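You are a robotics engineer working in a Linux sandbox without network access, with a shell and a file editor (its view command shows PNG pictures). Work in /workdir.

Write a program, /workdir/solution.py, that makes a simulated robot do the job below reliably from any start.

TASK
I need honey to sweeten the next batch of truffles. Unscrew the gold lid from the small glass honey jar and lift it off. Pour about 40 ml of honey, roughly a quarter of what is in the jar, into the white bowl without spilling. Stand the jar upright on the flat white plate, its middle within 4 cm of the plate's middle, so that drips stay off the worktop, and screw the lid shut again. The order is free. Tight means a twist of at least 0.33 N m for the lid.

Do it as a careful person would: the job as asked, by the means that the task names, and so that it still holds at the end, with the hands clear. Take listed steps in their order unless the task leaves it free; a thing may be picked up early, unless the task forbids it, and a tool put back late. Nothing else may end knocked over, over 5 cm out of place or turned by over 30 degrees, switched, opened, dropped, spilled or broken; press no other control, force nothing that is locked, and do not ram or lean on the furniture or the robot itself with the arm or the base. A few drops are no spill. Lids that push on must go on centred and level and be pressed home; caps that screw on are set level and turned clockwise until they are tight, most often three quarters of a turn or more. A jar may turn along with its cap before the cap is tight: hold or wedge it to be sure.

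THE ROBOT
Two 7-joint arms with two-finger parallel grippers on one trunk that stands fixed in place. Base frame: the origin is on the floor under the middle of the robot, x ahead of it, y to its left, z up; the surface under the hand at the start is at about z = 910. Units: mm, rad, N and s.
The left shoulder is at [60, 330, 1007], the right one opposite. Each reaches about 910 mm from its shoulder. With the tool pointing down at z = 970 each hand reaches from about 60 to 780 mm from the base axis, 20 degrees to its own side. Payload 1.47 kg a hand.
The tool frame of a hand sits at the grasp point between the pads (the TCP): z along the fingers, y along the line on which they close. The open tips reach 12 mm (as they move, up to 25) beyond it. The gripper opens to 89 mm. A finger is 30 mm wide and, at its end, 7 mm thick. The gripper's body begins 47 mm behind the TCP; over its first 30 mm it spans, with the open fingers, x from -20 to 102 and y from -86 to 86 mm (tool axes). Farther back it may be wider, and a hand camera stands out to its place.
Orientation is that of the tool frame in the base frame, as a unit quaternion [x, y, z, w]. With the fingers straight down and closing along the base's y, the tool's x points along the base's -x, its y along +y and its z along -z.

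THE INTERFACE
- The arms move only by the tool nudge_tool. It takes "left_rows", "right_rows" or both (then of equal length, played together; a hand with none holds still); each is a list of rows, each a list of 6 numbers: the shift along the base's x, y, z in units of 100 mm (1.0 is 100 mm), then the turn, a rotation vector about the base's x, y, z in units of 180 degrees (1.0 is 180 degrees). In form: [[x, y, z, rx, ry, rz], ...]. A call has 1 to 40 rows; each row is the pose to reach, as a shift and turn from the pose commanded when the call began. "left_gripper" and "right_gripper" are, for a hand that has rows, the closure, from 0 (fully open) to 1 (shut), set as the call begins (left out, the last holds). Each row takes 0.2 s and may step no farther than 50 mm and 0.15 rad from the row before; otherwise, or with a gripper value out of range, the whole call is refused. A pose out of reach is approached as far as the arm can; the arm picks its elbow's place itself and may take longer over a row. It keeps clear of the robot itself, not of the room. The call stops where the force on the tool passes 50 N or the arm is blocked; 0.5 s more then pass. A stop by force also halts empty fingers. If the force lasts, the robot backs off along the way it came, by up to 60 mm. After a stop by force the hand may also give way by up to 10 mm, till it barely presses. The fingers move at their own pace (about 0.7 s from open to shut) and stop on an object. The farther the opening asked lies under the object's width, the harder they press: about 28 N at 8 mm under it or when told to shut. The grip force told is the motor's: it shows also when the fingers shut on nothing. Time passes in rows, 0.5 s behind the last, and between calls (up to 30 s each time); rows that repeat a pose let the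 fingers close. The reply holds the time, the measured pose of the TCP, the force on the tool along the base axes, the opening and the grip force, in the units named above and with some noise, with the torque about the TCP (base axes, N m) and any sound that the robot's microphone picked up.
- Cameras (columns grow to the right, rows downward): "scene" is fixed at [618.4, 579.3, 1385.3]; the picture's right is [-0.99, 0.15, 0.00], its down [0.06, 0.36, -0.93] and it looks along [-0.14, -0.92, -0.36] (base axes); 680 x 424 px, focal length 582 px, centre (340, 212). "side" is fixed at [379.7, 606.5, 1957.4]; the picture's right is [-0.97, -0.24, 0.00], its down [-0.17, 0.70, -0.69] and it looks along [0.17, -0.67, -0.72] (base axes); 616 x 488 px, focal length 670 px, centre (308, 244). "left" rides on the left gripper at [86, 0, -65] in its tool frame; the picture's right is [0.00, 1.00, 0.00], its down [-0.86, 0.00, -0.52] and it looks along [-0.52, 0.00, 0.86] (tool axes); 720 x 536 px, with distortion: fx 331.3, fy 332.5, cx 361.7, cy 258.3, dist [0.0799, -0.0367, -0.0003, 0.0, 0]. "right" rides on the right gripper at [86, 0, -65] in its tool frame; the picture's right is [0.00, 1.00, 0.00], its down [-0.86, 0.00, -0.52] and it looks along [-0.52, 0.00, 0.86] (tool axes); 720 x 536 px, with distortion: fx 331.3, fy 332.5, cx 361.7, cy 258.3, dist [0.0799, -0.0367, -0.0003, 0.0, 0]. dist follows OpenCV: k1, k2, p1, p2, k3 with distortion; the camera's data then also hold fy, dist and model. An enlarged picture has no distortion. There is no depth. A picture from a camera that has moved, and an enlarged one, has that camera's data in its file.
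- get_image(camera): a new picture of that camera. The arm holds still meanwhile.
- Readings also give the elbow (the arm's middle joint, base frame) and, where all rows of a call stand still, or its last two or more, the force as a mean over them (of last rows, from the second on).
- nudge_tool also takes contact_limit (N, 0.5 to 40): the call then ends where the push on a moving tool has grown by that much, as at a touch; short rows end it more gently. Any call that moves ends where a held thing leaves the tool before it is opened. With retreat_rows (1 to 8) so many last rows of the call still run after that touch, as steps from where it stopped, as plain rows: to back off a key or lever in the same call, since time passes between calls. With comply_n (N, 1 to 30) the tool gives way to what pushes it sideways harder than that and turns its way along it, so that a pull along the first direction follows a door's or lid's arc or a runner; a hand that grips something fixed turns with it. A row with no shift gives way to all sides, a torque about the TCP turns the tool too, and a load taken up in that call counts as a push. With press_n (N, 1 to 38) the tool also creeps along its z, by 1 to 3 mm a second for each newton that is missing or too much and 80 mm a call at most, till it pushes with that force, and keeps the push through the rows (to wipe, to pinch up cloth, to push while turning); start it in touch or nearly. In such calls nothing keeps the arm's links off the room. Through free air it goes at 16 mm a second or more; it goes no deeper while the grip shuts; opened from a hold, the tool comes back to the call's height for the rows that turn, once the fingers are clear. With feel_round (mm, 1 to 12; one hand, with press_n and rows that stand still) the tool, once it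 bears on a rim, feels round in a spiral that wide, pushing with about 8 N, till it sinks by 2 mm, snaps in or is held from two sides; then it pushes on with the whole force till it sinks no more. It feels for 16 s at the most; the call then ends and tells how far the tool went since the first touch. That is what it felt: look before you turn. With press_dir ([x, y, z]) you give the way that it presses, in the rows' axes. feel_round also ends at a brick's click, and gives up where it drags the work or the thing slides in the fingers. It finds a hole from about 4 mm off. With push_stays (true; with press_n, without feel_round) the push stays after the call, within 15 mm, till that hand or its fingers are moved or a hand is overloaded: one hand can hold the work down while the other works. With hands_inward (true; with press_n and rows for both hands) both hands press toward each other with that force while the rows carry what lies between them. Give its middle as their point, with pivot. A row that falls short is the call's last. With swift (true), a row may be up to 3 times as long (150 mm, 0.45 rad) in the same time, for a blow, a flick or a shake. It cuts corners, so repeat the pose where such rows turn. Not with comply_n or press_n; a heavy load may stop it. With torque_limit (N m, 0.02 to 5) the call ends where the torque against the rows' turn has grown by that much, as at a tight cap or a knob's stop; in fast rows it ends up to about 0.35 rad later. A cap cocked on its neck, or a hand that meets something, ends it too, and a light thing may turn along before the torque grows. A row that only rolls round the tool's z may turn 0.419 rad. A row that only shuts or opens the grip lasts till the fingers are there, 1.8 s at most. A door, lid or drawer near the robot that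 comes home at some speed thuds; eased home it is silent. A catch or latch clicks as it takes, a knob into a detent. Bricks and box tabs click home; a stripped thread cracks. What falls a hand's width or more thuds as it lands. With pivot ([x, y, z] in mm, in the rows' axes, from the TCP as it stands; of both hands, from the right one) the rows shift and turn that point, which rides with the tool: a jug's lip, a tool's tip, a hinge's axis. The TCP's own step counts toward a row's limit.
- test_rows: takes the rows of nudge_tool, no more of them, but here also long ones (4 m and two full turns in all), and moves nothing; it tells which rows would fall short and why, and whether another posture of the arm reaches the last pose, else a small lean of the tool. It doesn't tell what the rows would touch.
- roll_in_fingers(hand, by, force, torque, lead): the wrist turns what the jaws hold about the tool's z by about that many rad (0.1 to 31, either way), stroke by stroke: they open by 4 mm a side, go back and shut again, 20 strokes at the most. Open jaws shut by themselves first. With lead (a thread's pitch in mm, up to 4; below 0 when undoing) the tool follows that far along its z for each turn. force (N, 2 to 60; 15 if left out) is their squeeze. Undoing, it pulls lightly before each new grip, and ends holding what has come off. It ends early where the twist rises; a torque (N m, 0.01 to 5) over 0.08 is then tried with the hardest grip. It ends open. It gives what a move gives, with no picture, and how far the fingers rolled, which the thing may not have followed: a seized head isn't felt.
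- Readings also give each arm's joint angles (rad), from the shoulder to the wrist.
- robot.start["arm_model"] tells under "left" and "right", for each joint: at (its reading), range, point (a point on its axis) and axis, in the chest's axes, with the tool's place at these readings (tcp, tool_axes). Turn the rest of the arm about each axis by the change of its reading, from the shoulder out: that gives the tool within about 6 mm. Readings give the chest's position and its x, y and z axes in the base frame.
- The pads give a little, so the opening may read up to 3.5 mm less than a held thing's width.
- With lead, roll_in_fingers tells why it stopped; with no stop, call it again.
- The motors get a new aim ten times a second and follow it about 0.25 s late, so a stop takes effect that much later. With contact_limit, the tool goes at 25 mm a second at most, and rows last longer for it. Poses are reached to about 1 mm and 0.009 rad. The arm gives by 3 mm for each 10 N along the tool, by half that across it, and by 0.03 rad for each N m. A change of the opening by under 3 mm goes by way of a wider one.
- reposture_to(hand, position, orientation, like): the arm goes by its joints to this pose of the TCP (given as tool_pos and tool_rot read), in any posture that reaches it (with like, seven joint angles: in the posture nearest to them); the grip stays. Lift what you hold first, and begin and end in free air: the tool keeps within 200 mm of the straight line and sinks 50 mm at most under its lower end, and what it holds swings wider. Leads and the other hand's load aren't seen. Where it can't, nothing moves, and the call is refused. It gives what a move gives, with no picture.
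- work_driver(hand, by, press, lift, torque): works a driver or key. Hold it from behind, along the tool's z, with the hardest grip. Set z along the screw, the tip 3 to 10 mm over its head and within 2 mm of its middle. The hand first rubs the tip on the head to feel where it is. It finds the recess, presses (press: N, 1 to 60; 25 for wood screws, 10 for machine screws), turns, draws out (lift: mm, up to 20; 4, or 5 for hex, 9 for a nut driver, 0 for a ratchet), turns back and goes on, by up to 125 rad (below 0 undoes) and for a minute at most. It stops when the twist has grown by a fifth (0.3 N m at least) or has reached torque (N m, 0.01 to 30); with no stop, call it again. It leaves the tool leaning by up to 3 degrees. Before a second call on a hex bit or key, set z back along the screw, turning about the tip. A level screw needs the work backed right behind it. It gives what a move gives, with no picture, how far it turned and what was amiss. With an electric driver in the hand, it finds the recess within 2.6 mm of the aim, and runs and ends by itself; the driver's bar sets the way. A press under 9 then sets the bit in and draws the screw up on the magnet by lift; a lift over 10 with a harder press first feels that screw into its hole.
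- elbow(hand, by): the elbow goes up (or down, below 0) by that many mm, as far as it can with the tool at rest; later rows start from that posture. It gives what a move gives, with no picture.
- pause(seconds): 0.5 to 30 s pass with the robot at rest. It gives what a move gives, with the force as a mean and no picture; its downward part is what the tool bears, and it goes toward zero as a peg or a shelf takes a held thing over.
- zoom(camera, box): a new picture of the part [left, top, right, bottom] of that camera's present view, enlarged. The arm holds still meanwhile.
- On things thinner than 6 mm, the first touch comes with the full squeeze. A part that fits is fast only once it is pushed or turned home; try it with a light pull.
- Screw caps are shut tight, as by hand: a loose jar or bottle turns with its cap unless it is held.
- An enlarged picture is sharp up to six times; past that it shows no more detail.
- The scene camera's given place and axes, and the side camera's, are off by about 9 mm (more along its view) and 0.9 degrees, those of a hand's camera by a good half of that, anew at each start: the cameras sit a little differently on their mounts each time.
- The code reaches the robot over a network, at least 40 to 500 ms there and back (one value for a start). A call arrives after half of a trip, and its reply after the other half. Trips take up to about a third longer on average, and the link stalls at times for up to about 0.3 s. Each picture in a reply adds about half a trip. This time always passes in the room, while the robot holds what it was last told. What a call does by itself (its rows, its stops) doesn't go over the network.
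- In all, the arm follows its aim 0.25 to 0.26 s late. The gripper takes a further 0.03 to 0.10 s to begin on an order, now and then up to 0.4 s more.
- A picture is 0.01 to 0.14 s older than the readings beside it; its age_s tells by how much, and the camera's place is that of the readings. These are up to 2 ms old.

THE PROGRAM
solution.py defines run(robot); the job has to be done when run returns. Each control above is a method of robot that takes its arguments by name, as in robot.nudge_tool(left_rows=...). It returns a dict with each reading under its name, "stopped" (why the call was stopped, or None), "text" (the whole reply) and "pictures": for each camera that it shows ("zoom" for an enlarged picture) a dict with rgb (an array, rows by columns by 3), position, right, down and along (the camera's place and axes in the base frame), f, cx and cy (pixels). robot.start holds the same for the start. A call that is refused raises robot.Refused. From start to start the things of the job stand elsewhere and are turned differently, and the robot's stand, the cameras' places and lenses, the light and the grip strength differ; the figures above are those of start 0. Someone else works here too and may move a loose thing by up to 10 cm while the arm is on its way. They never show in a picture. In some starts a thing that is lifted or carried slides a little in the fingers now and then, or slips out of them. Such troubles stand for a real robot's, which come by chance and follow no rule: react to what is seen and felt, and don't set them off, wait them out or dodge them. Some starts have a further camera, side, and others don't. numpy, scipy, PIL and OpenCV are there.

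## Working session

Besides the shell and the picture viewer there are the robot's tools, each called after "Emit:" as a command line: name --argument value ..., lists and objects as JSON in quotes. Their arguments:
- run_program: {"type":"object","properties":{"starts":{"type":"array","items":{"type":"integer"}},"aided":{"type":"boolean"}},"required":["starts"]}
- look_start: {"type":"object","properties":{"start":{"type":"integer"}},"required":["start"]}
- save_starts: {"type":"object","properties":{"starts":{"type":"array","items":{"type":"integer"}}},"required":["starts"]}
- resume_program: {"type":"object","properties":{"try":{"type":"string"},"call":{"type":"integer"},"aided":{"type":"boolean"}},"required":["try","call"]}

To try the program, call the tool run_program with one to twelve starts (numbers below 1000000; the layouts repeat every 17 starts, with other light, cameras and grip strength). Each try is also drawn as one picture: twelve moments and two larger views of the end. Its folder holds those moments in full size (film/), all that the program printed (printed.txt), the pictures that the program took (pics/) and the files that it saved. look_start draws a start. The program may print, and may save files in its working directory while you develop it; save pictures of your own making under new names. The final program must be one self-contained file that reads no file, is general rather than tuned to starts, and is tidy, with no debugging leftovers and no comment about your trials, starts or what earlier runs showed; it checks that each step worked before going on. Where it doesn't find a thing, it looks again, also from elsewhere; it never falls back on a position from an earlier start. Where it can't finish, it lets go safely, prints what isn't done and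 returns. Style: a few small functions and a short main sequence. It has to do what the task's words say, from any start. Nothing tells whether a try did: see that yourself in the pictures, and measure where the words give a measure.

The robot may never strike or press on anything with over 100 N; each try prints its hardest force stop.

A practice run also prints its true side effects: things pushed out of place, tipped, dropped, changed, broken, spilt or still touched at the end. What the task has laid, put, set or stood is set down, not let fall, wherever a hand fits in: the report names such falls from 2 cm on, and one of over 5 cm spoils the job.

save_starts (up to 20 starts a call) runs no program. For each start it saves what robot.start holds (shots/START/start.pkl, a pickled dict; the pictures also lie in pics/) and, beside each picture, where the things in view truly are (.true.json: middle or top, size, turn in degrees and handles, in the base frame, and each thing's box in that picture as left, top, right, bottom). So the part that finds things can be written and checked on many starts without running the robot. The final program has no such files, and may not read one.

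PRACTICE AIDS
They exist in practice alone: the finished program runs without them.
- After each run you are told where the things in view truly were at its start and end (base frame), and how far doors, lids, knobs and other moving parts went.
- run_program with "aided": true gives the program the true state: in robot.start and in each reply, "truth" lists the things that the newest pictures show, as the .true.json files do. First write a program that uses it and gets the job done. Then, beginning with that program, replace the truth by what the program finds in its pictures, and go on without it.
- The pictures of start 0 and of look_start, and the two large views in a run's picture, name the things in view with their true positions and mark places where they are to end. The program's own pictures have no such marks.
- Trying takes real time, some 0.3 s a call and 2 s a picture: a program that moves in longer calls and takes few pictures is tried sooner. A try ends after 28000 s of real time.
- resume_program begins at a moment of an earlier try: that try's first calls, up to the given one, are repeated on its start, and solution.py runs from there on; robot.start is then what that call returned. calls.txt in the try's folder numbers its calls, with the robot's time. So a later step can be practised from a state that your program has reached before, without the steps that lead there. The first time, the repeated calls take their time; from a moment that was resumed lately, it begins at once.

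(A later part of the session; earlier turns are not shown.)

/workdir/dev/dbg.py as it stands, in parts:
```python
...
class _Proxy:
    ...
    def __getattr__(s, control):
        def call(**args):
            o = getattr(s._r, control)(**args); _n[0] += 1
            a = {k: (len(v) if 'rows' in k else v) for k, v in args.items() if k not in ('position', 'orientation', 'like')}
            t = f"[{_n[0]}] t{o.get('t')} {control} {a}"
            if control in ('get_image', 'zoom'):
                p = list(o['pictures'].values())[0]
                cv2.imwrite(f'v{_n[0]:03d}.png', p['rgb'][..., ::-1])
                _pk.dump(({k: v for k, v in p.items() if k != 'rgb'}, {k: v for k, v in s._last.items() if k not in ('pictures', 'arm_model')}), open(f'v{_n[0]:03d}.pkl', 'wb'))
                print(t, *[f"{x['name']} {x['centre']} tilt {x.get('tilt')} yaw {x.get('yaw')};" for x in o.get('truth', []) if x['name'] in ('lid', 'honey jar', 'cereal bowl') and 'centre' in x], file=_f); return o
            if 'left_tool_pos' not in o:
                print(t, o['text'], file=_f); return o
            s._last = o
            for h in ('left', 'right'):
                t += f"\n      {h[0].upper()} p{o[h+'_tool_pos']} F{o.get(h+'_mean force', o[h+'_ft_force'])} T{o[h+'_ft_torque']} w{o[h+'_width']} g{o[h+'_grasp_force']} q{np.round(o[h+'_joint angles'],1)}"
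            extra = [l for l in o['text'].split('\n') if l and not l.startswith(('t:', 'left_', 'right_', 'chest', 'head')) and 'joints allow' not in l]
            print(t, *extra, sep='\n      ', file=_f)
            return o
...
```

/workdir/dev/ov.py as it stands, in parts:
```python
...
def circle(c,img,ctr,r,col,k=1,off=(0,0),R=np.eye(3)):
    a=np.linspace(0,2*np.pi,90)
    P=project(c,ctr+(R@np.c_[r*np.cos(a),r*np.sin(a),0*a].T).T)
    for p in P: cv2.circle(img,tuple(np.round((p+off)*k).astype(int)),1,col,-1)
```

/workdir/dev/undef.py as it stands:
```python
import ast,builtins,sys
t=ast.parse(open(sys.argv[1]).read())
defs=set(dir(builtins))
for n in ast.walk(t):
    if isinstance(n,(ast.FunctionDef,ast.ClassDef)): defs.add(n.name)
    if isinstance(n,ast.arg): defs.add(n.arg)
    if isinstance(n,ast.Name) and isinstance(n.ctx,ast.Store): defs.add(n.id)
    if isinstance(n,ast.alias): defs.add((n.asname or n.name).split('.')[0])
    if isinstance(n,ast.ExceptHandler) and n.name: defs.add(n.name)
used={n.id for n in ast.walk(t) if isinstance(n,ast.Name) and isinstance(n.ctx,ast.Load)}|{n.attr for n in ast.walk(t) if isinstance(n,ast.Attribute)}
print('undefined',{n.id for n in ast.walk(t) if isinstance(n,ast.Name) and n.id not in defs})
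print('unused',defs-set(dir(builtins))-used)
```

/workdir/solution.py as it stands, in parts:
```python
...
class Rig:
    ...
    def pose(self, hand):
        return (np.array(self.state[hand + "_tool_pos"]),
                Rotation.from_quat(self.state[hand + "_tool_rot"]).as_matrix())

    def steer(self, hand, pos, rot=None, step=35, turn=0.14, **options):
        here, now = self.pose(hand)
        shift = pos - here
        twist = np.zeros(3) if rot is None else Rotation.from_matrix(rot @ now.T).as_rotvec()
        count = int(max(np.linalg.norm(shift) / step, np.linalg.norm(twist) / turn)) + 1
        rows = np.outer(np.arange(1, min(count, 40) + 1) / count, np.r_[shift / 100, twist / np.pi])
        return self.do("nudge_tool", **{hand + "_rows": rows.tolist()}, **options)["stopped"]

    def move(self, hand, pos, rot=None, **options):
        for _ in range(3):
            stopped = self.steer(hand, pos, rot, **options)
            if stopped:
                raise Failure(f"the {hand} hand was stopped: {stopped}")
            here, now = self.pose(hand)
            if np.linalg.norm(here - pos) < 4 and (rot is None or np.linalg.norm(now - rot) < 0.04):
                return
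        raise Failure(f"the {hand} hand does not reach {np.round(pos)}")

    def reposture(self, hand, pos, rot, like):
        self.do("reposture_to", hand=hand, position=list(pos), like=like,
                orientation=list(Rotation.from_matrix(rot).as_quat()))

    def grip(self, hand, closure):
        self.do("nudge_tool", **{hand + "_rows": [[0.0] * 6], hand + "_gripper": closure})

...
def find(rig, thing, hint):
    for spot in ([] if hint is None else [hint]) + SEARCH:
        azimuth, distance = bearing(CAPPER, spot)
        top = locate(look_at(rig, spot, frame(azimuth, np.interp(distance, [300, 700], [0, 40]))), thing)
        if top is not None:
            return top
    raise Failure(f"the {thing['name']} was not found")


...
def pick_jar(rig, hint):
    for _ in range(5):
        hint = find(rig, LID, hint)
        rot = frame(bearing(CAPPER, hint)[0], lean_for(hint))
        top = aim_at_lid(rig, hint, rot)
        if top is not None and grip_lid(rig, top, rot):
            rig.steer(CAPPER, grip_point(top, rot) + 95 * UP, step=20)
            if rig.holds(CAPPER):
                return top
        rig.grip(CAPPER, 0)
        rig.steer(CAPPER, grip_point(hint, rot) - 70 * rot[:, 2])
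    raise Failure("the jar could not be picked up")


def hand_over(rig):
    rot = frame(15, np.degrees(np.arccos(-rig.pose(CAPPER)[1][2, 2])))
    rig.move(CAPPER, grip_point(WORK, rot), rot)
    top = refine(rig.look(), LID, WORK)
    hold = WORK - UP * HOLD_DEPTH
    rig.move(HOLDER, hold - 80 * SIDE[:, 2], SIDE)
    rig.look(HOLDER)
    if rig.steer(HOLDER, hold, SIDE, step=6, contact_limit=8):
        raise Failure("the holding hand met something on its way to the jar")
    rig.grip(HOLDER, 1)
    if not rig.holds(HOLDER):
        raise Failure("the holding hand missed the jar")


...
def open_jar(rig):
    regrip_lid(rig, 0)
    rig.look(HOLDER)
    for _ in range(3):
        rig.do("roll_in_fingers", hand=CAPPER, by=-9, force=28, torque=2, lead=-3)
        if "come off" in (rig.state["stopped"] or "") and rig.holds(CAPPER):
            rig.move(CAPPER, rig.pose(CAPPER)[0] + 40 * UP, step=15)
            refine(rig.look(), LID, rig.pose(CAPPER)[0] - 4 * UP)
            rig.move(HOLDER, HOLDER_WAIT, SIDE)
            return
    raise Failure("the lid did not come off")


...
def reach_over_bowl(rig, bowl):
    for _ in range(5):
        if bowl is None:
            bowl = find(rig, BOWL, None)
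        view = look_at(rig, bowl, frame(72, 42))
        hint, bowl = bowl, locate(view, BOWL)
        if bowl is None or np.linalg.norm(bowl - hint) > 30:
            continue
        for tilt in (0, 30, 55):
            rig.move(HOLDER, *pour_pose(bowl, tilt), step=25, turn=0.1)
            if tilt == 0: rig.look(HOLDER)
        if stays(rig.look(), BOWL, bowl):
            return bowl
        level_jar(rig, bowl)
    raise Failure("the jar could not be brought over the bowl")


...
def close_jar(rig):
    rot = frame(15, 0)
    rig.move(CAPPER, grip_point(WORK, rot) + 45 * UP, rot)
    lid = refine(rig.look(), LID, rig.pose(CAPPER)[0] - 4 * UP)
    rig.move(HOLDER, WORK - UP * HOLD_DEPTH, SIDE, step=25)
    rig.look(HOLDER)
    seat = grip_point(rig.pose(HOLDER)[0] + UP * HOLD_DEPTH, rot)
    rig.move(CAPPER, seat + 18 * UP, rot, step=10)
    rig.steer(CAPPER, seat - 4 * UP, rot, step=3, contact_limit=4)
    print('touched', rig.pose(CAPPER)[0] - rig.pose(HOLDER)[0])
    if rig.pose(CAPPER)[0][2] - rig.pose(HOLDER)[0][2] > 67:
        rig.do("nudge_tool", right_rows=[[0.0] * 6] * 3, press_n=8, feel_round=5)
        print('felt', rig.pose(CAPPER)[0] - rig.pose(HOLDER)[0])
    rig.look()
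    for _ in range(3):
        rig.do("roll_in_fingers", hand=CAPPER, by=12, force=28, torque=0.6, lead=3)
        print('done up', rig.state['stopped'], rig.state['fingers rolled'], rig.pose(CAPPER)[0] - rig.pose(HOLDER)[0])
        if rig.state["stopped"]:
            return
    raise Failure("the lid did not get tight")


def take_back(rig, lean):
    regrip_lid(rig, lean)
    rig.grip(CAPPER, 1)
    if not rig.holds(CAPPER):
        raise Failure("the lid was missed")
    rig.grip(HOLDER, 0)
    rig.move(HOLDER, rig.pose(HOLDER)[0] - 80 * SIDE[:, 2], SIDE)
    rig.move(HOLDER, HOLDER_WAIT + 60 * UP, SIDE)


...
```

```bash
cd /workdir; cp dev/main.py dev/main_v2.py; cat > dev/main.py <<'EOF'
import cv2
import numpy as np
from scipy.ndimage import binary_fill_holes, map_coordinates
from scipy.optimize import least_squares
from scipy.spatial.transform import Rotation

CAPPER, HOLDER = "right", "left"
SHOULDER = {"left": np.array([60.0, 330.0]), "right": np.array([60.0, -330.0])}
CAMERA = np.array([86.0, 0.0, -65.0])
CLEAR_RAY = np.array([-0.26, 0.0, 0.966])
UP = np.array([0.0, 0.0, 1.0])
TABLE = 910.0

LID = dict(name="jar", colour="gold", top=99, profile=[(28.5, 0), (29.7, 2), (29.7, 14)])
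BOWL = dict(name="bowl", colour="white", top=68, profile=[(75.6, 1), (71.5, 18), (61.5, 38), (48, 53)])
PLATE = dict(name="plate", colour="white", top=20, profile=[(100.7, 1)])
PLATE_FLOOR = 6.0

WORK = np.array([470.0, -70.0, 1171.0])
HOLD_DEPTH = 57.0
HOLDER_WAIT = np.array([520.0, 150.0, 1135.0])
NEARBY = np.array([(0, 0), (70, 0), (0, 80), (0, -80)])
SEARCH = [(560, -250), (560, -20), (500, -470), (720, -150), (400, -100), (380, -400), (680, 80)]

AMOUNT = 40.0
NEWTONS_PER_ML = 1.42 * 9.81e-3
DRY_TILT, POUR_TILT, ML_PER_DEGREE = 55.0, 76.5, 5.5
TIGHT = 0.6

ANGLES = np.linspace(0, 2 * np.pi, 72, endpoint=False)
NORMALS = np.c_[np.cos(ANGLES), np.sin(ANGLES)]
CIRCLE = np.array([[np.cos(a), np.sin(a), 0] for a in np.linspace(0, 2 * np.pi, 180, endpoint=False)])


class Failure(Exception):
    pass


def rolled(rot, degrees):
    return rot @ Rotation.from_euler("z", degrees, degrees=True).as_matrix()


def frame(azimuth, lean):
    return Rotation.from_euler("ZYX", [azimuth, -lean, 180], degrees=True).as_matrix()


def side_frame(azimuth):
    return rolled(frame(azimuth, 90), 180)


SIDE = side_frame(-75)


def bearing(hand, point):
    d = np.asarray(point)[:2] - SHOULDER[hand]
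    return np.degrees(np.arctan2(d[1], d[0])), np.linalg.norm(d)


def lean_for(point, margin=0):
    return float(np.clip((bearing(CAPPER, point)[1] + margin - 580) / 5, 0, 40))


def grip_point(top, rot):
    return top + UP * (8 * np.hypot(*rot[:2, 2]) - 7) - 10 * rot[:, 2]


def carry_pose(spot, height, lean):
    rot = frame(bearing(CAPPER, spot)[0], lean)
    return grip_point(np.r_[spot[:2], height], rot), rot


def view_pose(spot, rot=None):
    if rot is None:
        azimuth, distance = bearing(CAPPER, spot)
        rot = frame(azimuth, np.interp(distance, [300, 700], [0, 40]))
    return np.r_[spot[:2], TABLE + 15] - rot @ (340 * CLEAR_RAY + CAMERA), rot


def pour_pose(bowl, tilt):
    azimuth, distance = bearing(HOLDER, bowl)
    rot = rolled(side_frame(azimuth - np.interp(distance, [350, 600, 880], [55, 40, 27])), -tilt)
    pos = bowl - rot @ [-54, 25, 0]
    pos[2] = np.interp(tilt, [0, 30, 60], [1120, 1105, 1080])
    return pos, rot


def colour_maps(rgb):
    img = cv2.GaussianBlur(rgb.astype(np.float32), (0, 0), 0.7) + 1
    grey = img.mean(2)
    usable = (grey > np.median(grey)) & (img.max(2) < 250)
    img /= np.median(img[usable] / grey[usable][:, None], axis=0)
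    honey = (img[..., :2].min(2) - img[..., 2]) / (img.max(2) + 15)
    bridged = cv2.morphologyEx(honey, cv2.MORPH_CLOSE, cv2.getStructuringElement(cv2.MORPH_ELLIPSE, (15, 15)))
    gold = np.where(rgb.max(2) > 245, bridged, honey)
    gold = np.where(binary_fill_holes(gold > 0.25), np.maximum(gold, 0.3), gold).clip(0, 0.4)
    white = img.min(2) / 255
    return dict(honey=honey, white=white, is_white=np.clip(white * 5 - 1.8, 0, 1),
                gold=gold, is_gold=np.clip(gold * 10 - 2, 0, 1))


def make_view(picture, shift=0.0):
    view = {key: np.asarray(value) for key, value in picture.items()}
    return {**view, **colour_maps(view["rgb"]), "position": view["position"] + shift}


def project(view, points):
    d = np.asarray(points, float) - view["position"]
    depth = np.maximum(d @ view["along"], 1.0)
    x, y = d @ view["right"] / depth, d @ view["down"] / depth
    r2 = np.minimum(x * x + y * y, 2.2)
    k = 1 + view["dist"][0] * r2 + view["dist"][1] * r2 ** 2
    return np.stack([view["cx"] + view["f"] * x * k, view["cy"] + view["fy"] * y * k], -1)


def sample(image, pixels, outside=np.nan):
    return map_coordinates(image, [pixels[..., 1], pixels[..., 0]], order=1, cval=outside)


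def outline(view, profile, top, rot=np.eye(3)):
    points = np.vstack([CIRCLE * radius - UP * depth for radius, depth in profile])
    pixels = project(view, top + points @ rot.T)
    return pixels[np.argmax(pixels @ NORMALS.T, axis=0)]


def edges(image, pixels, reach):
    steps = np.arange(-reach - 1, reach + 1.1, 0.25)
    values = sample(image, pixels[:, None] + steps[:, None] * NORMALS[:, None])
    drop = np.nan_to_num(values[:, :-8] - values[:, 8:])
    return pixels + steps[4:-4][drop.argmax(1), None] * NORMALS, drop.max(1) > 0.07


def fit_outline(image, model, guess, spread):
    params = guess = np.array(guess, float)
    for reach in (12, 6, 4):
        found, seen = edges(image, model(params), reach)
        if seen.sum() < 15:
            return params, 0.0
        fit = least_squares(
            lambda d: np.r_[((model(guess + d) - found) * NORMALS).sum(1)[seen], d / spread],
            params - guess, loss="cauchy", max_nfev=20)
        params = guess + fit.x
    return params, np.sum(np.abs(fit.fun[:seen.sum()]) < 1.2) / len(seen)


def fit_thing(view, thing, guess):
    return fit_outline(view[thing["colour"]], lambda top: outline(view, thing["profile"], top), guess, [50, 50, 3])


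def candidates(view, thing, height, cell=3.0):
    xs, ys = np.arange(200, 950, cell), np.arange(-800, 350, cell)
    grid = np.stack(np.broadcast_arrays(xs[:, None], ys, height), -1)
    mask = sample(view["is_" + thing["colour"]], project(view, grid), 0.3)
    radius = thing["profile"][0][0] / cell
    size = int(radius) + 8
    gap = np.hypot(*np.mgrid[-size:size + 1, -size:size + 1]) - radius
    inner, outer = (gap > -7) & (gap < -1), (gap > 2) & (gap < 7)
    score = cv2.filter2D(mask, -1, inner / inner.sum() - outer / outer.sum())
    for _ in range(3):
        i, j = np.unravel_index(score.argmax(), score.shape)
        yield grid[i, j], score[i, j]
        cv2.circle(score, (int(j), int(i)), int(radius), 0, -1)


def locate(view, thing, height=None, need=0.5):
    height = height or TABLE + thing["top"]
    best = None
    for guess, score in candidates(view, thing, height):
        top, match = fit_thing(view, thing, guess)
        quality = score * match * np.exp(-((top[2] - height) / 30) ** 2)
        if quality > .15: log("cand", thing["name"], top, round(score, 2), round(match, 2), round(quality, 2))
        if quality > need:
            best, need = top, quality
    return best


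def confirm(view, thing, expected, within):
    top, match = fit_thing(view, thing, expected)
    log("confirm", thing["name"], top, top - expected, round(match, 2))
    return top if match > 0.4 and np.linalg.norm(top - expected) < within else None


def puddle_radius(view, bowl):
    (x, y, radius), match = fit_outline(
        view["honey"], lambda p: outline(view, [(p[2], 0)], np.r_[p[:2], TABLE + 14]),
        np.r_[bowl[:2], 36], [10, 10, 20])
    log("puddle", np.round([x - bowl[0], y - bowl[1]], 1), round(radius, 2), round(match, 2))
    return radius if match > 0.45 else 0.0


def first_sight(robot, thing):
    for hand in (CAPPER, HOLDER):
        top = locate(make_view(robot.start["pictures"][hand]), thing)
        if top is not None:
            return top
    return None


class Rig:
    def __init__(self, robot):
        self.robot, self.state = robot, robot.start
        self.camera_shift = np.zeros(3)
        self.seen = {thing["name"]: first_sight(robot, thing) for thing in (LID, BOWL, PLATE)}
        self.lid_in_holder = -HOLD_DEPTH * np.eye(3)[0]
        self.opening = None

    def do(self, control, **args):
        self.state = getattr(self.robot, control)(**args)
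        return self.state

    def pose(self, hand):
        return (np.array(self.state[hand + "_tool_pos"]),
                Rotation.from_quat(self.state[hand + "_tool_rot"]).as_matrix())

    def steer(self, hand, pos, rot=None, step=35, turn=0.14, **options):
        here, now = self.pose(hand)
        shift = pos - here
        twist = np.zeros(3) if rot is None else Rotation.from_matrix(rot @ now.T).as_rotvec()
        count = int(max(np.linalg.norm(shift) / step, np.linalg.norm(twist) / turn)) + 1
        rows = np.outer(np.arange(1, min(count, 40) + 1) / count, np.r_[shift / 100, twist / np.pi])
        return self.do("nudge_tool", **{hand + "_rows": rows.tolist()}, **options)["stopped"]

    def move(self, hand, pos, rot=None, within=4.0, **options):
        for _ in range(4):
            stopped = self.steer(hand, pos, rot, **options)
            if stopped:
                raise Failure(f"the {hand} hand was stopped: {stopped}")
            here, now = self.pose(hand)
            miss = np.linalg.norm(here - pos) + 4 * (rot is not None and np.linalg.norm(now - rot) > 0.04)
            if miss < within:
                return
        if miss > 4:
            raise Failure(f"the {hand} hand does not reach {np.round(pos)}")

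    def shift(self, hand, by, **options):
        return self.steer(hand, self.pose(hand)[0] + by, **options)

    def grip(self, hand, closure):
        self.do("nudge_tool", **{hand + "_rows": [[0.0] * 6], hand + "_gripper": closure})

    def holds(self, hand):
        return self.state[hand + "_grasp_force"] > 8 and 48 < self.state[hand + "_width"] < 75

    def lean(self):
        return np.degrees(np.arccos(min(1.0, -self.pose(CAPPER)[1][2, 2])))

    def look(self, hand=CAPPER):
        picture = self.robot.get_image(camera=hand)["pictures"][hand]
        return make_view(picture, self.pose(hand)[1] @ self.camera_shift * (hand == CAPPER))


def get_ready(rig):
    for hand, pos, rot, joints in (
            (HOLDER, HOLDER_WAIT + 40 * UP, SIDE, [0.3, -0.1, -0.4, 2.3, 1.6, 1.4, 0.9]),
            (CAPPER, np.array([430.0, -260.0, 1170.0]), frame(10, 25), [0.1, -0.5, 0.1, 2.1, 0.0, 1.2, 0.0])):
        rig.do("reposture_to", hand=hand, position=pos.tolist(), like=joints,
               orientation=Rotation.from_matrix(rot).as_quat().tolist())


def find(rig, thing, pose_for=view_pose, need=0.5):
    hint = rig.seen[thing["name"]]
    for spot in ([] if hint is None else list(hint[:2] + NEARBY)) + SEARCH:
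        rig.steer(CAPPER, *pose_for(spot))
        top = locate(rig.look(), thing, need=need)
        if top is not None:
            rig.seen[thing["name"]] = top
            return top
    raise Failure(f"the {thing['name']} was not found")


def aim_at_lid(rig, top, rot):
    hover = grip_point(top, rot) - 70 * rot[:, 2]
    rows, seen = [], []
    for roll in (0, -65, 65):
        rig.move(CAPPER, hover, rolled(rot, roll), turn=0.14 if roll == 0 else 0.3)
        spot = locate(rig.look(), LID)
        if spot is not None and np.linalg.norm(spot - top) < 30:
            rows.append(np.c_[np.eye(3)[:, :2], -rig.pose(CAPPER)[1]])
            seen.append(spot - UP * (TABLE + LID["top"]))
        elif roll == 0:
            break
    if len(rows) < 2:
        return None
    rows, seen = np.vstack(rows), np.hstack(seen)
    answer = np.linalg.lstsq(rows, seen, rcond=None)[0]
    log("aim", answer, rows @ answer - seen)
    if np.abs(rows @ answer - seen).max() > 4:
        return None
    rig.camera_shift += answer[2:]
    return np.r_[answer[:2], TABLE + LID["top"]]


def grip_lid(rig, top, rot):
    rig.move(CAPPER, grip_point(top, rot) - 50 * rot[:, 2], rot)
    stopped = rig.steer(CAPPER, grip_point(top, rot), rot, step=6, contact_limit=10)
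    if stopped or confirm(rig.look(), LID, top, 8) is None:
        return False
    rig.grip(CAPPER, 1)
    return rig.holds(CAPPER)


def pick_jar(rig):
    for _ in range(5):
        rough = find(rig, LID)
        rot = frame(bearing(CAPPER, rough)[0], lean_for(rough))
        top = aim_at_lid(rig, rough, rot)
        if top is not None and grip_lid(rig, top, rot):
            rig.shift(CAPPER, 95 * UP, step=20)
            if rig.holds(CAPPER):
                return
        rig.grip(CAPPER, 0)
        rig.steer(CAPPER, grip_point(rough, rot) - 70 * rot[:, 2])
    raise Failure("the jar could not be picked up")


def lid_near(rig, expected):
    view = rig.look()
    top = locate(view, LID, expected[2], need=0.25)
    top = confirm(view, LID, expected if top is None else top, 15)
    return top if top is not None and np.linalg.norm(top - expected) < 25 else expected


def hand_over(rig):
    rot = frame(15, rig.lean())
    rig.move(CAPPER, grip_point(WORK, rot), rot)
    hold = lid_near(rig, WORK) - UP * HOLD_DEPTH
    rig.move(HOLDER, hold - 80 * SIDE[:, 2], SIDE, within=2)
    rig.look(HOLDER)
    if rig.steer(HOLDER, hold, SIDE, step=6, contact_limit=8):
        raise Failure("the holding hand met something on its way to the jar")
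    rig.grip(HOLDER, 1)
    if not rig.holds(HOLDER):
        raise Failure("the holding hand missed the jar")


def straddle_lid(rig, lean):
    rig.grip(CAPPER, 0.12)
    pos, held = rig.pose(HOLDER)
    top = lid_near(rig, pos + held @ rig.lid_in_holder)
    rig.lid_in_holder = (top - pos) @ held
    log('lid in holder', rig.lid_in_holder)
    rot = frame(15, lean)
    rig.move(CAPPER, grip_point(top, rot), rot, within=1.5)


def unscrew(rig):
    for _ in range(3):
        straddle_lid(rig, 0)
        rig.look(HOLDER)
        reply = rig.do("roll_in_fingers", hand=CAPPER, by=-9, force=28, torque=2, lead=-3)
        if "come off" in (reply["stopped"] or "") and rig.holds(CAPPER):
            return
    raise Failure("the lid did not come off")


def open_jar(rig):
    get_ready(rig)
    pick_jar(rig)
    hand_over(rig)
    unscrew(rig)
    (pos, rot), (holder, held) = rig.pose(CAPPER), rig.pose(HOLDER)
    rig.move(CAPPER, pos + 55 * UP, step=15)
    lifted = rig.pose(CAPPER)[0]
    rig.opening = dict(tool=(pos - holder) @ held, rot=rot, lid=lid_near(rig, lifted - 4 * UP) - lifted)
    rig.move(HOLDER, HOLDER_WAIT, SIDE)


def reach_over_bowl(rig):
    for _ in range(5):
        hint = rig.seen["bowl"] if rig.seen["bowl"] is not None else find(rig, BOWL)
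        rig.steer(CAPPER, *view_pose(hint, frame(72, 42)))
        bowl = rig.seen["bowl"] = locate(rig.look(), BOWL)
        if bowl is not None and np.linalg.norm(bowl - hint) < 30:
            for tilt in (0, 30, DRY_TILT):
                rig.move(HOLDER, *pour_pose(bowl, tilt), step=25, turn=0.1)
                if tilt == 0: rig.look(HOLDER)
            if confirm(rig.look(), BOWL, bowl, 10) is not None:
                return bowl
            withdraw_jar(rig, bowl)
    raise Failure("the jar could not be brought over the bowl")


def withdraw_jar(rig, bowl):
    for tilt in (30, 0):
        rig.move(HOLDER, *pour_pose(bowl, tilt), turn=0.1)
    rig.move(HOLDER, HOLDER_WAIT, SIDE)


def weigh(rig):
    return -rig.do("pause", seconds=30)[HOLDER + "_mean force"][2] / NEWTONS_PER_ML


def tip_jar(rig, bowl, limit):
    for tilt in limit - np.array([10.5, 8.5, 6.5, 4.5, 2.5, 1.2, 0]):
        view = rig.look()
        in_place = confirm(view, BOWL, bowl, 10) is not None
        puddle_radius(view, bowl)
        if not in_place:
            break
        rig.steer(HOLDER, *pour_pose(bowl, tilt), turn=0.05)
        rig.do("pause", seconds=2.5)
        log('tilt', np.degrees(np.arccos(-rig.pose(HOLDER)[1][2, 0])))
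    rig.move(HOLDER, *pour_pose(bowl, DRY_TILT), turn=0.1)
    return in_place


def pour(rig):
    if rig.opening is None:
        raise Failure("the jar is not open")
    bowl = reach_over_bowl(rig)
    full, poured, limit = weigh(rig), 0.0, POUR_TILT
    for _ in range(4):
        if not tip_jar(rig, bowl, limit):
            withdraw_jar(rig, bowl)
            bowl = reach_over_bowl(rig)
            continue
        poured = full - weigh(rig)
        print(f"full {full:.1f} limit {limit:.1f} poured {poured:.1f} r {puddle_radius(rig.look(), bowl):.1f}")
        if poured > AMOUNT - 6 or full < 100:
            break
        limit += min(AMOUNT - poured, 15) / ML_PER_DEGREE
    withdraw_jar(rig, bowl)
    rig.look(HOLDER)


def seat_lid(rig):
    rot = rig.opening["rot"]
    rig.move(CAPPER, grip_point(WORK, rot) + 65 * UP, rot)
    above = rig.pose(CAPPER)[0]
    slid = lid_near(rig, above + rig.opening["lid"]) - above - rig.opening["lid"]
    rig.move(HOLDER, WORK - UP * HOLD_DEPTH, SIDE, step=25)
    rig.look(HOLDER)
    holder, held = rig.pose(HOLDER)
    mouth = holder + held @ rig.opening["tool"] - slid
    rig.move(CAPPER, mouth + 9 * UP, rot, within=0.8, step=15)
    rig.shift(CAPPER, -25 * UP, step=2, contact_limit=3)
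    print('slid', slid, 'touched', rig.pose(CAPPER)[0] - mouth - rig.pose(HOLDER)[0] + holder, end=' ')
    rig.do("nudge_tool", right_rows=[[0.0] * 6] * 3, press_n=4, feel_round=5)
    print('felt', rig.pose(CAPPER)[0] - mouth - rig.pose(HOLDER)[0] + holder)
    rig.look()


def lid_is_fast(rig):
    rig.grip(CAPPER, 1)
    pos = rig.pose(CAPPER)[0]
    fast = rig.holds(CAPPER) and rig.shift(CAPPER, 8 * UP, step=1, contact_limit=4)
    log('pull', rig.pose(CAPPER)[0] - pos)
    rig.steer(CAPPER, pos)
    return bool(fast)


def close_jar(rig):
    if rig.opening is None:
        return
    seat_lid(rig)
    turned = 0.0
    for _ in range(5):
        reply = rig.do("roll_in_fingers", hand=CAPPER, by=12, force=28, torque=TIGHT, lead=3)
        turned += reply["fingers rolled"]
        print('rolled', reply['fingers rolled'], bool(reply['stopped']), end=' ')
        if reply["stopped"] and reply["fingers rolled"] < 1 and turned > 3 and lid_is_fast(rig):
            rig.opening = None
            return
        straddle_lid(rig, 0)
    raise Failure("the lid did not get tight")


def take_back(rig, lean):
    straddle_lid(rig, lean)
    rig.grip(CAPPER, 1)
    if not rig.holds(CAPPER):
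        raise Failure("the lid was missed")
    rig.grip(HOLDER, 0)
    rig.move(HOLDER, rig.pose(HOLDER)[0] - 80 * SIDE[:, 2], SIDE)
    rig.move(HOLDER, HOLDER_WAIT + 40 * UP, SIDE)


def set_down(rig, drop):
    if not rig.shift(CAPPER, -drop * UP, step=3, contact_limit=4):
        raise Failure("no support was felt")
    rig.grip(CAPPER, 0)
    rig.shift(CAPPER, -70 * rig.pose(CAPPER)[1][:, 2])


def place_jar(rig):
    lean = 30 if rig.seen["plate"] is None else lean_for(rig.seen["plate"], 100)
    take_back(rig, lean)
    standing = TABLE + PLATE_FLOOR + LID["top"]
    for _ in range(4):
        plate = find(rig, PLATE, lambda spot: carry_pose(spot, WORK[2], lean), need=0.25)
        rig.move(CAPPER, *carry_pose(plate, standing + 95, lean))
        rig.move(CAPPER, *carry_pose(plate, standing + 25, lean), step=20)
        if confirm(rig.look(), PLATE, plate, 12) is not None:
            break
        rig.shift(CAPPER, 100 * UP)
    set_down(rig, 45)
    view = rig.look()
    print(locate(view, PLATE), locate(view, LID, standing))


def run(robot):
    rig = Rig(robot)
    for task, step in (("open the jar", open_jar), ("pour the honey", pour),
                       ("screw the lid shut", close_jar), ("stand the jar on the plate", place_jar)):
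        try:
            step(rig)
        except (Failure, robot.Refused) as error:
            print(f"Not done: {task}: {error}")
            return


def log(*a):
    pass
EOF
cat dev/main.py dev/dbg.py > solution.py; python3 dev/undef.py solution.py; grep -h -A3 'roll_in_fingers.*-9' runs/01[67]*/log.txt | grep ' R ' | sed 's/.*q//'
```

```text
undefined set()
unused {'_', 'run', '__getattr__'}
[ 0.2  0.1  0.4  1.3 -0.1  1.8 -2.6]
[ 0.2  0.1  0.4  1.3 -0.1  1.8 -2.6]
[ 0.2  0.1  0.4  1.2 -0.1  1.8 -2.6]
[ 0.1  0.1  0.5  1.3 -0.1  1.8 -2.6]
[ 0.2  0.1  0.4  1.3 -0.1  1.8 -2.6]
[ 0.2  0.1  0.4  1.3 -0.   1.8 -2.6]
[ 0.2  0.1  0.4  1.3 -0.1  1.8 -2.6]
[ 0.2  0.1  0.4  1.3 -0.1  1.8 -2.6]
```

```bash
cd /workdir; python3 - <<'EOF'
s=open('dev/main.py').read()
old='''        count = int(max(np.linalg.norm(shift) / step'''
new='''        if np.linalg.norm(twist) > 2.5 and abs(self.state[hand + "_joint angles"][6] + twist @ now[:, 2]) > 3:
            twist *= 1 - 2 * np.pi / np.linalg.norm(twist)
        count = int(max(np.linalg.norm(shift) / step'''
assert s.count(old)==1
if 'twist *= 1' not in s: open('dev/main.py','w').write(s.replace(old,new))
EOF
cat dev/main.py dev/dbg.py > solution.py; python3 dev/undef.py solution.py; grep -c 'twist \*= 1' solution.py
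```

```text
undefined set()
unused {'__getattr__', '_', 'run'}
1
```

Emit:
run_program --starts '[24,25,26,27]' --aided true

```text
start 24: the program ran to its end; ended at 257 s after 100 calls; force stops 0; side effects: none; picture: runs/018_start24/film.png
truly, at the start (base frame, mm): honey jar middle [335.0, -434.0, 958.0], turned -105.0 degrees; cereal bowl middle [626.0, -335.0, 944.0], turned -116.0 degrees; side plate top [440.0, -592.0, 916.0], turned -90.0 degrees; lid middle [335.0, -434.0, 1002.0], turned -105.0 degrees; spark button middle [385.0, 199.0, 920.0], slid to -0.0 (shut 0.0, open 3.0); side plate middle [440.0, -592.0, 920.0], turned -90.0 degrees; small burner cap middle [515.0, 194.0, 938.0], turned -90.0 degrees; front right hob knob middle [387.0, 263.0, 927.0], turned to 0.0 degrees (shut 0.0, open 160.0); food processor dial middle [48.0, -629.0, 981.0], turned to 0.0 degrees (shut 0.0, open 60.0)
truly, at the end (base frame, mm): honey jar middle [442.0, -593.0, 964.0], turned -127.0 degrees; cereal bowl middle [626.0, -335.0, 944.0], turned -116.0 degrees; side plate top [440.0, -592.0, 916.0], turned -90.0 degrees; lid middle [442.0, -593.0, 1009.0], turned -47.0 degrees; side plate middle [440.0, -592.0, 920.0], turned -90.0 degrees; small burner cap middle [515.0, 194.0, 938.0], turned -90.0 degrees; pan support middle [615.0, 202.0, 934.0], turned -90.0 degrees; orange middle [680.0, 319.0, 1007.0], turned 30.0 degrees; orange middle [638.0, 377.0, 1004.0], turned -44.0 degrees; large burner cap middle [715.0, 194.0, 938.0], turned -90.0 degrees; bunch of spotted bananas middle [773.0, -589.0, 1072.0], turned -108.0 degrees; butternut squash middle [787.0, 349.0, 1067.0], turned -26.0 degrees; orange middle [747.0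, 343.0, 996.0], turned 51.0 degrees; glass fruit bowl middle [710.0, 388.0, 985.0], turned -90.0 degrees; wire banana stand middle [784.0, -603.0, 1070.0], turned -108.0 degrees; orange middle [784.0, 407.0, 1007.0], turned 89.0 degrees
truly, parts that move: spark button slides from 0 (shut) to 3 (open) mm: -0 at the start, -0 to -0 on the way, -0 at the end; front right hob knob turns from 0 (shut) to 160 (open) degrees: 0 at the start, 0 to 0 on the way, 0 at the end; food processor dial turns from 0 (shut) to 60 (open) degrees: 0 at the start, 0 to 0 on the way, 0 at the end; back right hob knob turns from 0 (shut) to 160 (open) degrees: 0 at the start, 0 to 0 on the way, 0 at the end; back left hob knob turns from 0 (shut) to 160 (open) degrees: 0 at the start, 0 to 0 on the way, 0 at the end; oven timer dial turns from 0 (shut) to 270 (open) degrees: 0 at the start, 0 to 0 on the way, 0 at the end
full 283.6 limit 76.5 poured 46.7 r 39.3
slid [-0.1  0.5 -0.4] touched [-0.5 -0.1  1.9] felt [-1.2  1.2 -5.2]
rolled 4.451 True rolled 0.017 True [ 439.9 -592.7  931.7] [ 439.7 -592.6 1013.5]

start 25: the program ran to its end; ended at 257 s after 103 calls; force stops 0; side effects: none; picture: runs/018_start25/film.png
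truly, at the start (base frame, mm): honey jar middle [678.0, -222.0, 958.0], turned 48.0 degrees; cereal bowl middle [669.0, -22.0, 944.0], turned 89.0 degrees; side plate top [444.0, -423.0, 916.0], turned -81.0 degrees; side plate middle [444.0, -423.0, 920.0], turned -81.0 degrees; food processor dial middle [98.0, -529.0, 981.0], turned to 0.0 degrees (shut 0.0, open 60.0)
truly, at the end (base frame, mm): honey jar middle [445.0, -422.0, 964.0], turned 28.0 degrees; cereal bowl middle [669.0, -22.0, 944.0], turned 89.0 degrees; side plate top [444.0, -423.0, 916.0], turned -81.0 degrees; lid middle [445.0, -422.0, 1009.0], turned 103.0 degrees; side plate middle [444.0, -423.0, 920.0], turned -81.0 degrees; pan support middle [665.0, 302.0, 934.0], turned -90.0 degrees; food processor dial middle [98.0, -529.0, 981.0], turned to 0.0 degrees (shut 0.0, open 60.0); bunch of spotted bananas middle [823.0, -489.0, 1072.0], turned -108.0 degrees; wire banana stand middle [834.0, -503.0, 1070.0], turned -108.0 degrees; drive spindle middle [98.0, -694.0, 1077.0], turned to -0.0 degrees (shut 0.0, open 360.0); food processor base middle [98.0, -666.0, 982.0], turned 180.0 degrees
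truly, parts that move: food processor dial turns from 0 (shut) to 60 (open) degrees: 0 at the start, 0 to 0 on the way, 0 at the end; spark button slides from 0 (shut) to 3 (open) mm: -0 at the start, -0 to -0 on the way, -0 at the end; front right hob knob turns from 0 (shut) to 160 (open) degrees: 0 at the start, 0 to 0 on the way, 0 at the end; back right hob knob turns from 0 (shut) to 160 (open) degrees: 0 at the start, 0 to 0 on the way, 0 at the end; back left hob knob turns from 0 (shut) to 160 (open) degrees: 0 at the start, 0 to 0 on the way, 0 at the end; drive spindle turns from 0 (shut) to 360 (open) degrees: -0 at the start, -0 to -0 on the way, -0 at the end
full 288.6 limit 76.5 poured 52.4 r 37.5
slid [-0.  -0.1  0.6] touched [-0.3 -0.3  1.5] felt [ 1.  -0.2 -5.7]
rolled 4.573 True rolled 0.017 True [ 444.1 -422.   930. ] [ 443.4 -420.2 1012. ]

start 26: the program ran to its end; ended at 298 s after 98 calls; force stops 0; side effects: none; picture: runs/018_start26/film.png
truly, at the start (base frame, mm): honey jar middle [703.0, -160.0, 958.0], turned -143.0 degrees; cereal bowl middle [524.0, -163.0, 944.0], turned 175.0 degrees; side plate top [495.0, -429.0, 916.0], turned 30.0 degrees; food processor dial middle [148.0, -529.0, 981.0], turned to 0.0 degrees (shut 0.0, open 60.0); spark button middle [485.0, 299.0, 920.0], slid to -0.0 (shut 0.0, open 3.0); side plate middle [495.0, -429.0, 920.0], turned 30.0 degrees
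truly, at the end (base frame, mm): honey jar middle [495.0, -429.0, 964.0], turned -177.0 degrees; cereal bowl middle [524.0, -163.0, 944.0], turned 175.0 degrees; side plate top [495.0, -429.0, 916.0], turned 30.0 degrees; lid middle [495.0, -429.0, 1009.0], turned -97.0 degrees; side plate middle [495.0, -429.0, 920.0], turned 30.0 degrees; food processor dial middle [148.0, -529.0, 981.0], turned to 0.0 degrees (shut 0.0, open 60.0); bunch of spotted bananas middle [873.0, -489.0, 1072.0], turned -108.0 degrees; wire banana stand middle [884.0, -503.0, 1070.0], turned -108.0 degrees; drive spindle middle [148.0, -694.0, 1077.0], turned to -0.0 degrees (shut 0.0, open 360.0); food processor base middle [148.0, -666.0, 982.0], turned 180.0 degrees
truly, parts that move: food processor dial turns from 0 (shut) to 60 (open) degrees: 0 at the start, 0 to 0 on the way, 0 at the end; spark button slides from 0 (shut) to 3 (open) mm: -0 at the start, -0 to -0 on the way, -0 at the end; front right hob knob turns from 0 (shut) to 160 (open) degrees: 0 at the start, 0 to 0 on the way, 0 at the end; back right hob knob turns from 0 (shut) to 160 (open) degrees: 0 at the start, 0 to 0 on the way, 0 at the end; back left hob knob turns from 0 (shut) to 160 (open) degrees: 0 at the start, 0 to 0 on the way, 0 at the end; oven timer dial turns from 0 (shut) to 270 (open) degrees: 0 at the start, 0 to 0 on the way, 0 at the end; drive spindle turns from 0 (shut) to 360 (open) degrees: -0 at the start, -0 to -0 on the way, -0 at the end
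full 282.8 limit 76.5 poured 46.7 r 37.9
slid [ 0.4 -0.  -0.5] touched [-0.1  0.1 -5.2] felt [ 0.3 -0.5 -5.1]
rolled 4.573 True rolled 0.017 True [ 494.3 -428.9  929.8] [ 493.4 -428.7 1012.2]

start 27: the program ran to its end; ended at 28 s after 16 calls; force stops 0; side effects: honey jar tipped; picture: runs/018_start27/film.png
truly, at the start (base frame, mm): honey jar middle [622.0, -242.0, 958.0], turned 108.0 degrees; cereal bowl middle [480.0, -29.0, 944.0], turned -163.0 degrees; side plate top [588.0, -415.0, 916.0], turned -86.0 degrees; food processor dial middle [148.0, -529.0, 981.0], turned to 0.0 degrees (shut 0.0, open 60.0); lid middle [622.0, -242.0, 1002.0], turned 108.0 degrees
truly, at the end (base frame, mm): honey jar middle [632.0, -118.0, 945.0], turned 82.0 degrees; cereal bowl middle [456.0, 2.0, 944.0], turned -166.0 degrees; side plate top [588.0, -415.0, 916.0], turned -86.0 degrees; small burner cap middle [615.0, 294.0, 938.0], turned -90.0 degrees; spark button middle [485.0, 299.0, 920.0], slid to -0.0 (shut 0.0, open 3.0); lid middle [677.0, -124.0, 945.0], turned 82.0 degrees; front right hob knob middle [487.0, 363.0, 927.0], turned to 0.0 degrees (shut 0.0, open 160.0); pan support middle [715.0, 302.0, 934.0], turned -90.0 degrees; back right hob knob middle [487.0, 419.0, 927.0], turned to 0.0 degrees (shut 0.0, open 160.0); large burner cap middle [815.0, 294.0, 938.0], turned -90.0 degrees; orange middle [780.0, 418.0, 1007.0], turned 30.0 degrees; back left hob knob middle [487.0, 475.0, 927.0], turned to 0.0 degrees (shut 0.0, open 160.0); orange middle [738.0, 477.0, 1004.0], turned -44.0 degrees; side plate middle [588.0, -415.0, 920.0], turned -86.0 degrees
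truly, parts that move: food processor dial turns from 0 (shut) to 60 (open) degrees: 0 at the start, 0 to 0 on the way, 0 at the end; spark button slides from 0 (shut) to 3 (open) mm: -0 at the start, -0 to -0 on the way, -0 at the end; front right hob knob turns from 0 (shut) to 160 (open) degrees: 0 at the start, 0 to 0 on the way, 0 at the end; back right hob knob turns from 0 (shut) to 160 (open) degrees: 0 at the start, 0 to 0 on the way, 0 at the end; back left hob knob turns from 0 (shut) to 160 (open) degrees: 0 at the start, 0 to 0 on the way, 0 at the end
Not done: open the jar: the right hand was stopped: stopped in row 7 (right hand): the held thing left the tool; the commanded pose is now the measured one
```

```bash
cd /workdir; sed 's/ q\[.*//' runs/018_start27/log.txt | grep -v '^      L' | cut -c1-230; ls runs/018_start27/film
```

```text
   # cand jar [ 620.2 -242.8 1012.6] 0.94 0.94 0.87
   # cand jar [ 876.8 -420.2 1029.3] 0.76 0.49 0.23
   # cand bowl [ 542.2 -390.5  980.5] 0.76 0.5 0.38
   # cand bowl [478.4 -29.6 981.3] 0.69 0.76 0.52
   # cand plate [ 587.6 -416.   931.5] 0.88 0.76 0.67
[1] t5.2 reposture_to {'hand': 'left'}
      R p[271.5, -282.2, 1215.3] F[-0.4, -0.3, 0.9] T[0.03, -0.01, 0.02] w88.9 g0.1
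[2] t8.7 reposture_to {'hand': 'right'}
      R p[429.5, -259.7, 1169.5] F[0.0, 0.4, -0.2] T[-0.01, -0.03, 0.0] w88.9 g0.0
[3] t10.1 nudge_tool {'right_rows': 3}
      R p[508.5, -260.9, 1162.7] F[0.0, -0.3, -0.6] T[0.0, 0.0, -0.02] w88.9 g0.0
[4] tNone get_image {'camera': 'right'} honey jar [622.0, -242.0, 958.0] tilt 0 yaw 108.0; cereal bowl [480.0, -29.0, 944.0] tilt 0 yaw -163.0; lid [622.0, -242.0, 1002.0] tilt 0 yaw 108.0;
   # cand jar [ 622.2 -244.3 1011.3] 1.0 0.93 0.93
[5] t12.1 nudge_tool {'right_rows': 4}
      R p[621.2, -243.5, 1083.9] F[0.2, 0.3, -0.3] T[0.02, 0.0, 0.03] w88.9 g0.2
[6] tNone get_image {'camera': 'right'} honey jar [622.0, -242.0, 958.0] tilt 0 yaw 108.0; cereal bowl [480.0, -29.0, 944.0] tilt 0 yaw -163.0; lid [622.0, -242.0, 1002.0] tilt 0 yaw 108.0;
   # cand jar [ 621.4 -243.8 1011.5] 1.0 0.82 0.81
[7] t13.9 nudge_tool {'right_rows': 4}
      R p[621.4, -244.8, 1083.7] F[0.2, 0.0, 0.4] T[-0.04, 0.03, 0.03] w88.9 g0.0
[8] tNone get_image {'camera': 'right'} honey jar [622.0, -242.0, 958.0] tilt 0 yaw 108.0; cereal bowl [480.0, -29.0, 944.0] tilt 0 yaw -163.0; lid [622.0, -242.0, 1002.0] tilt 0 yaw 108.0;
   # cand jar [ 622.5 -244.3 1009.1] 1.0 0.75 0.75
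[9] t16.7 nudge_tool {'right_rows': 8}
      R p[621.8, -244.8, 1085.0] F[0.5, -0.1, 0.2] T[-0.03, 0.06, 0.01] w88.9 g0.0
[10] tNone get_image {'camera': 'right'} honey jar [622.0, -242.0, 958.0] tilt 0 yaw 108.0; cereal bowl [480.0, -29.0, 944.0] tilt 0 yaw -163.0; lid [622.0, -242.0, 1002.0] tilt 0 yaw 108.0;
   # cand jar [ 619.5 -236.6  999.4] 0.85 0.49 0.37
   # aim [ 622.3 -243.2    1.    -0.5    1.3] [-0.  -0.  -1.2  0.   0.   1.2]
[11] t19.5 nudge_tool {'right_rows': 9}
      R p[622.5, -243.3, 1061.3] F[-0.4, 0.8, -0.2] T[-0.01, -0.04, 0.0] w88.9 g0.0
[12] t22.2 nudge_tool {'right_rows': 9, 'contact_limit': 10}
      R p[621.6, -242.5, 1012.6] F[0.2, 0.0, 0.9] T[-0.03, -0.03, -0.02] w88.9 g0.0
[13] tNone get_image {'camera': 'right'} honey jar [622.0, -242.0, 958.0] tilt 0 yaw 108.0; cereal bowl [480.0, -29.0, 944.0] tilt 0 yaw -163.0; lid [622.0, -242.0, 1002.0] tilt 0 yaw 108.0;
   # confirm jar [ 621.6 -243.6 1009.7] [-0.6 -0.4  0.7] 0.69
[14] t24.3 nudge_tool {'right_rows': 1, 'right_gripper': 1}
      R p[621.8, -242.6, 1013.0] F[-0.15, 0.07, -0.04] T[-0.02, 0.0, 0.03] w58.5 g27.7
[15] t25.9 nudge_tool {'right_rows': 5}
      R p[621.7, -242.8, 1106.1] F[-0.1, 1.0, -5.0] T[0.02, 0.01, -0.03] w58.5 g27.4
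[16] t28.2 nudge_tool {'right_rows': 7}
      R p[475.9, -74.1, 1173.6] F[0.3, -0.3, 0.0] T[-0.02, 0.0, -0.01] w0.1 g20.8
      stopped in row 7 (right hand): the held thing left the tool; the commanded pose is now the measured one
00_0s.png
01_0s.png
02_5s.png
03_5s.png
04_12s.png
05_12s.png
06_20s.png
07_20s.png
08_26s.png
09_26s.png
10_28s.png
11_28s.png
```

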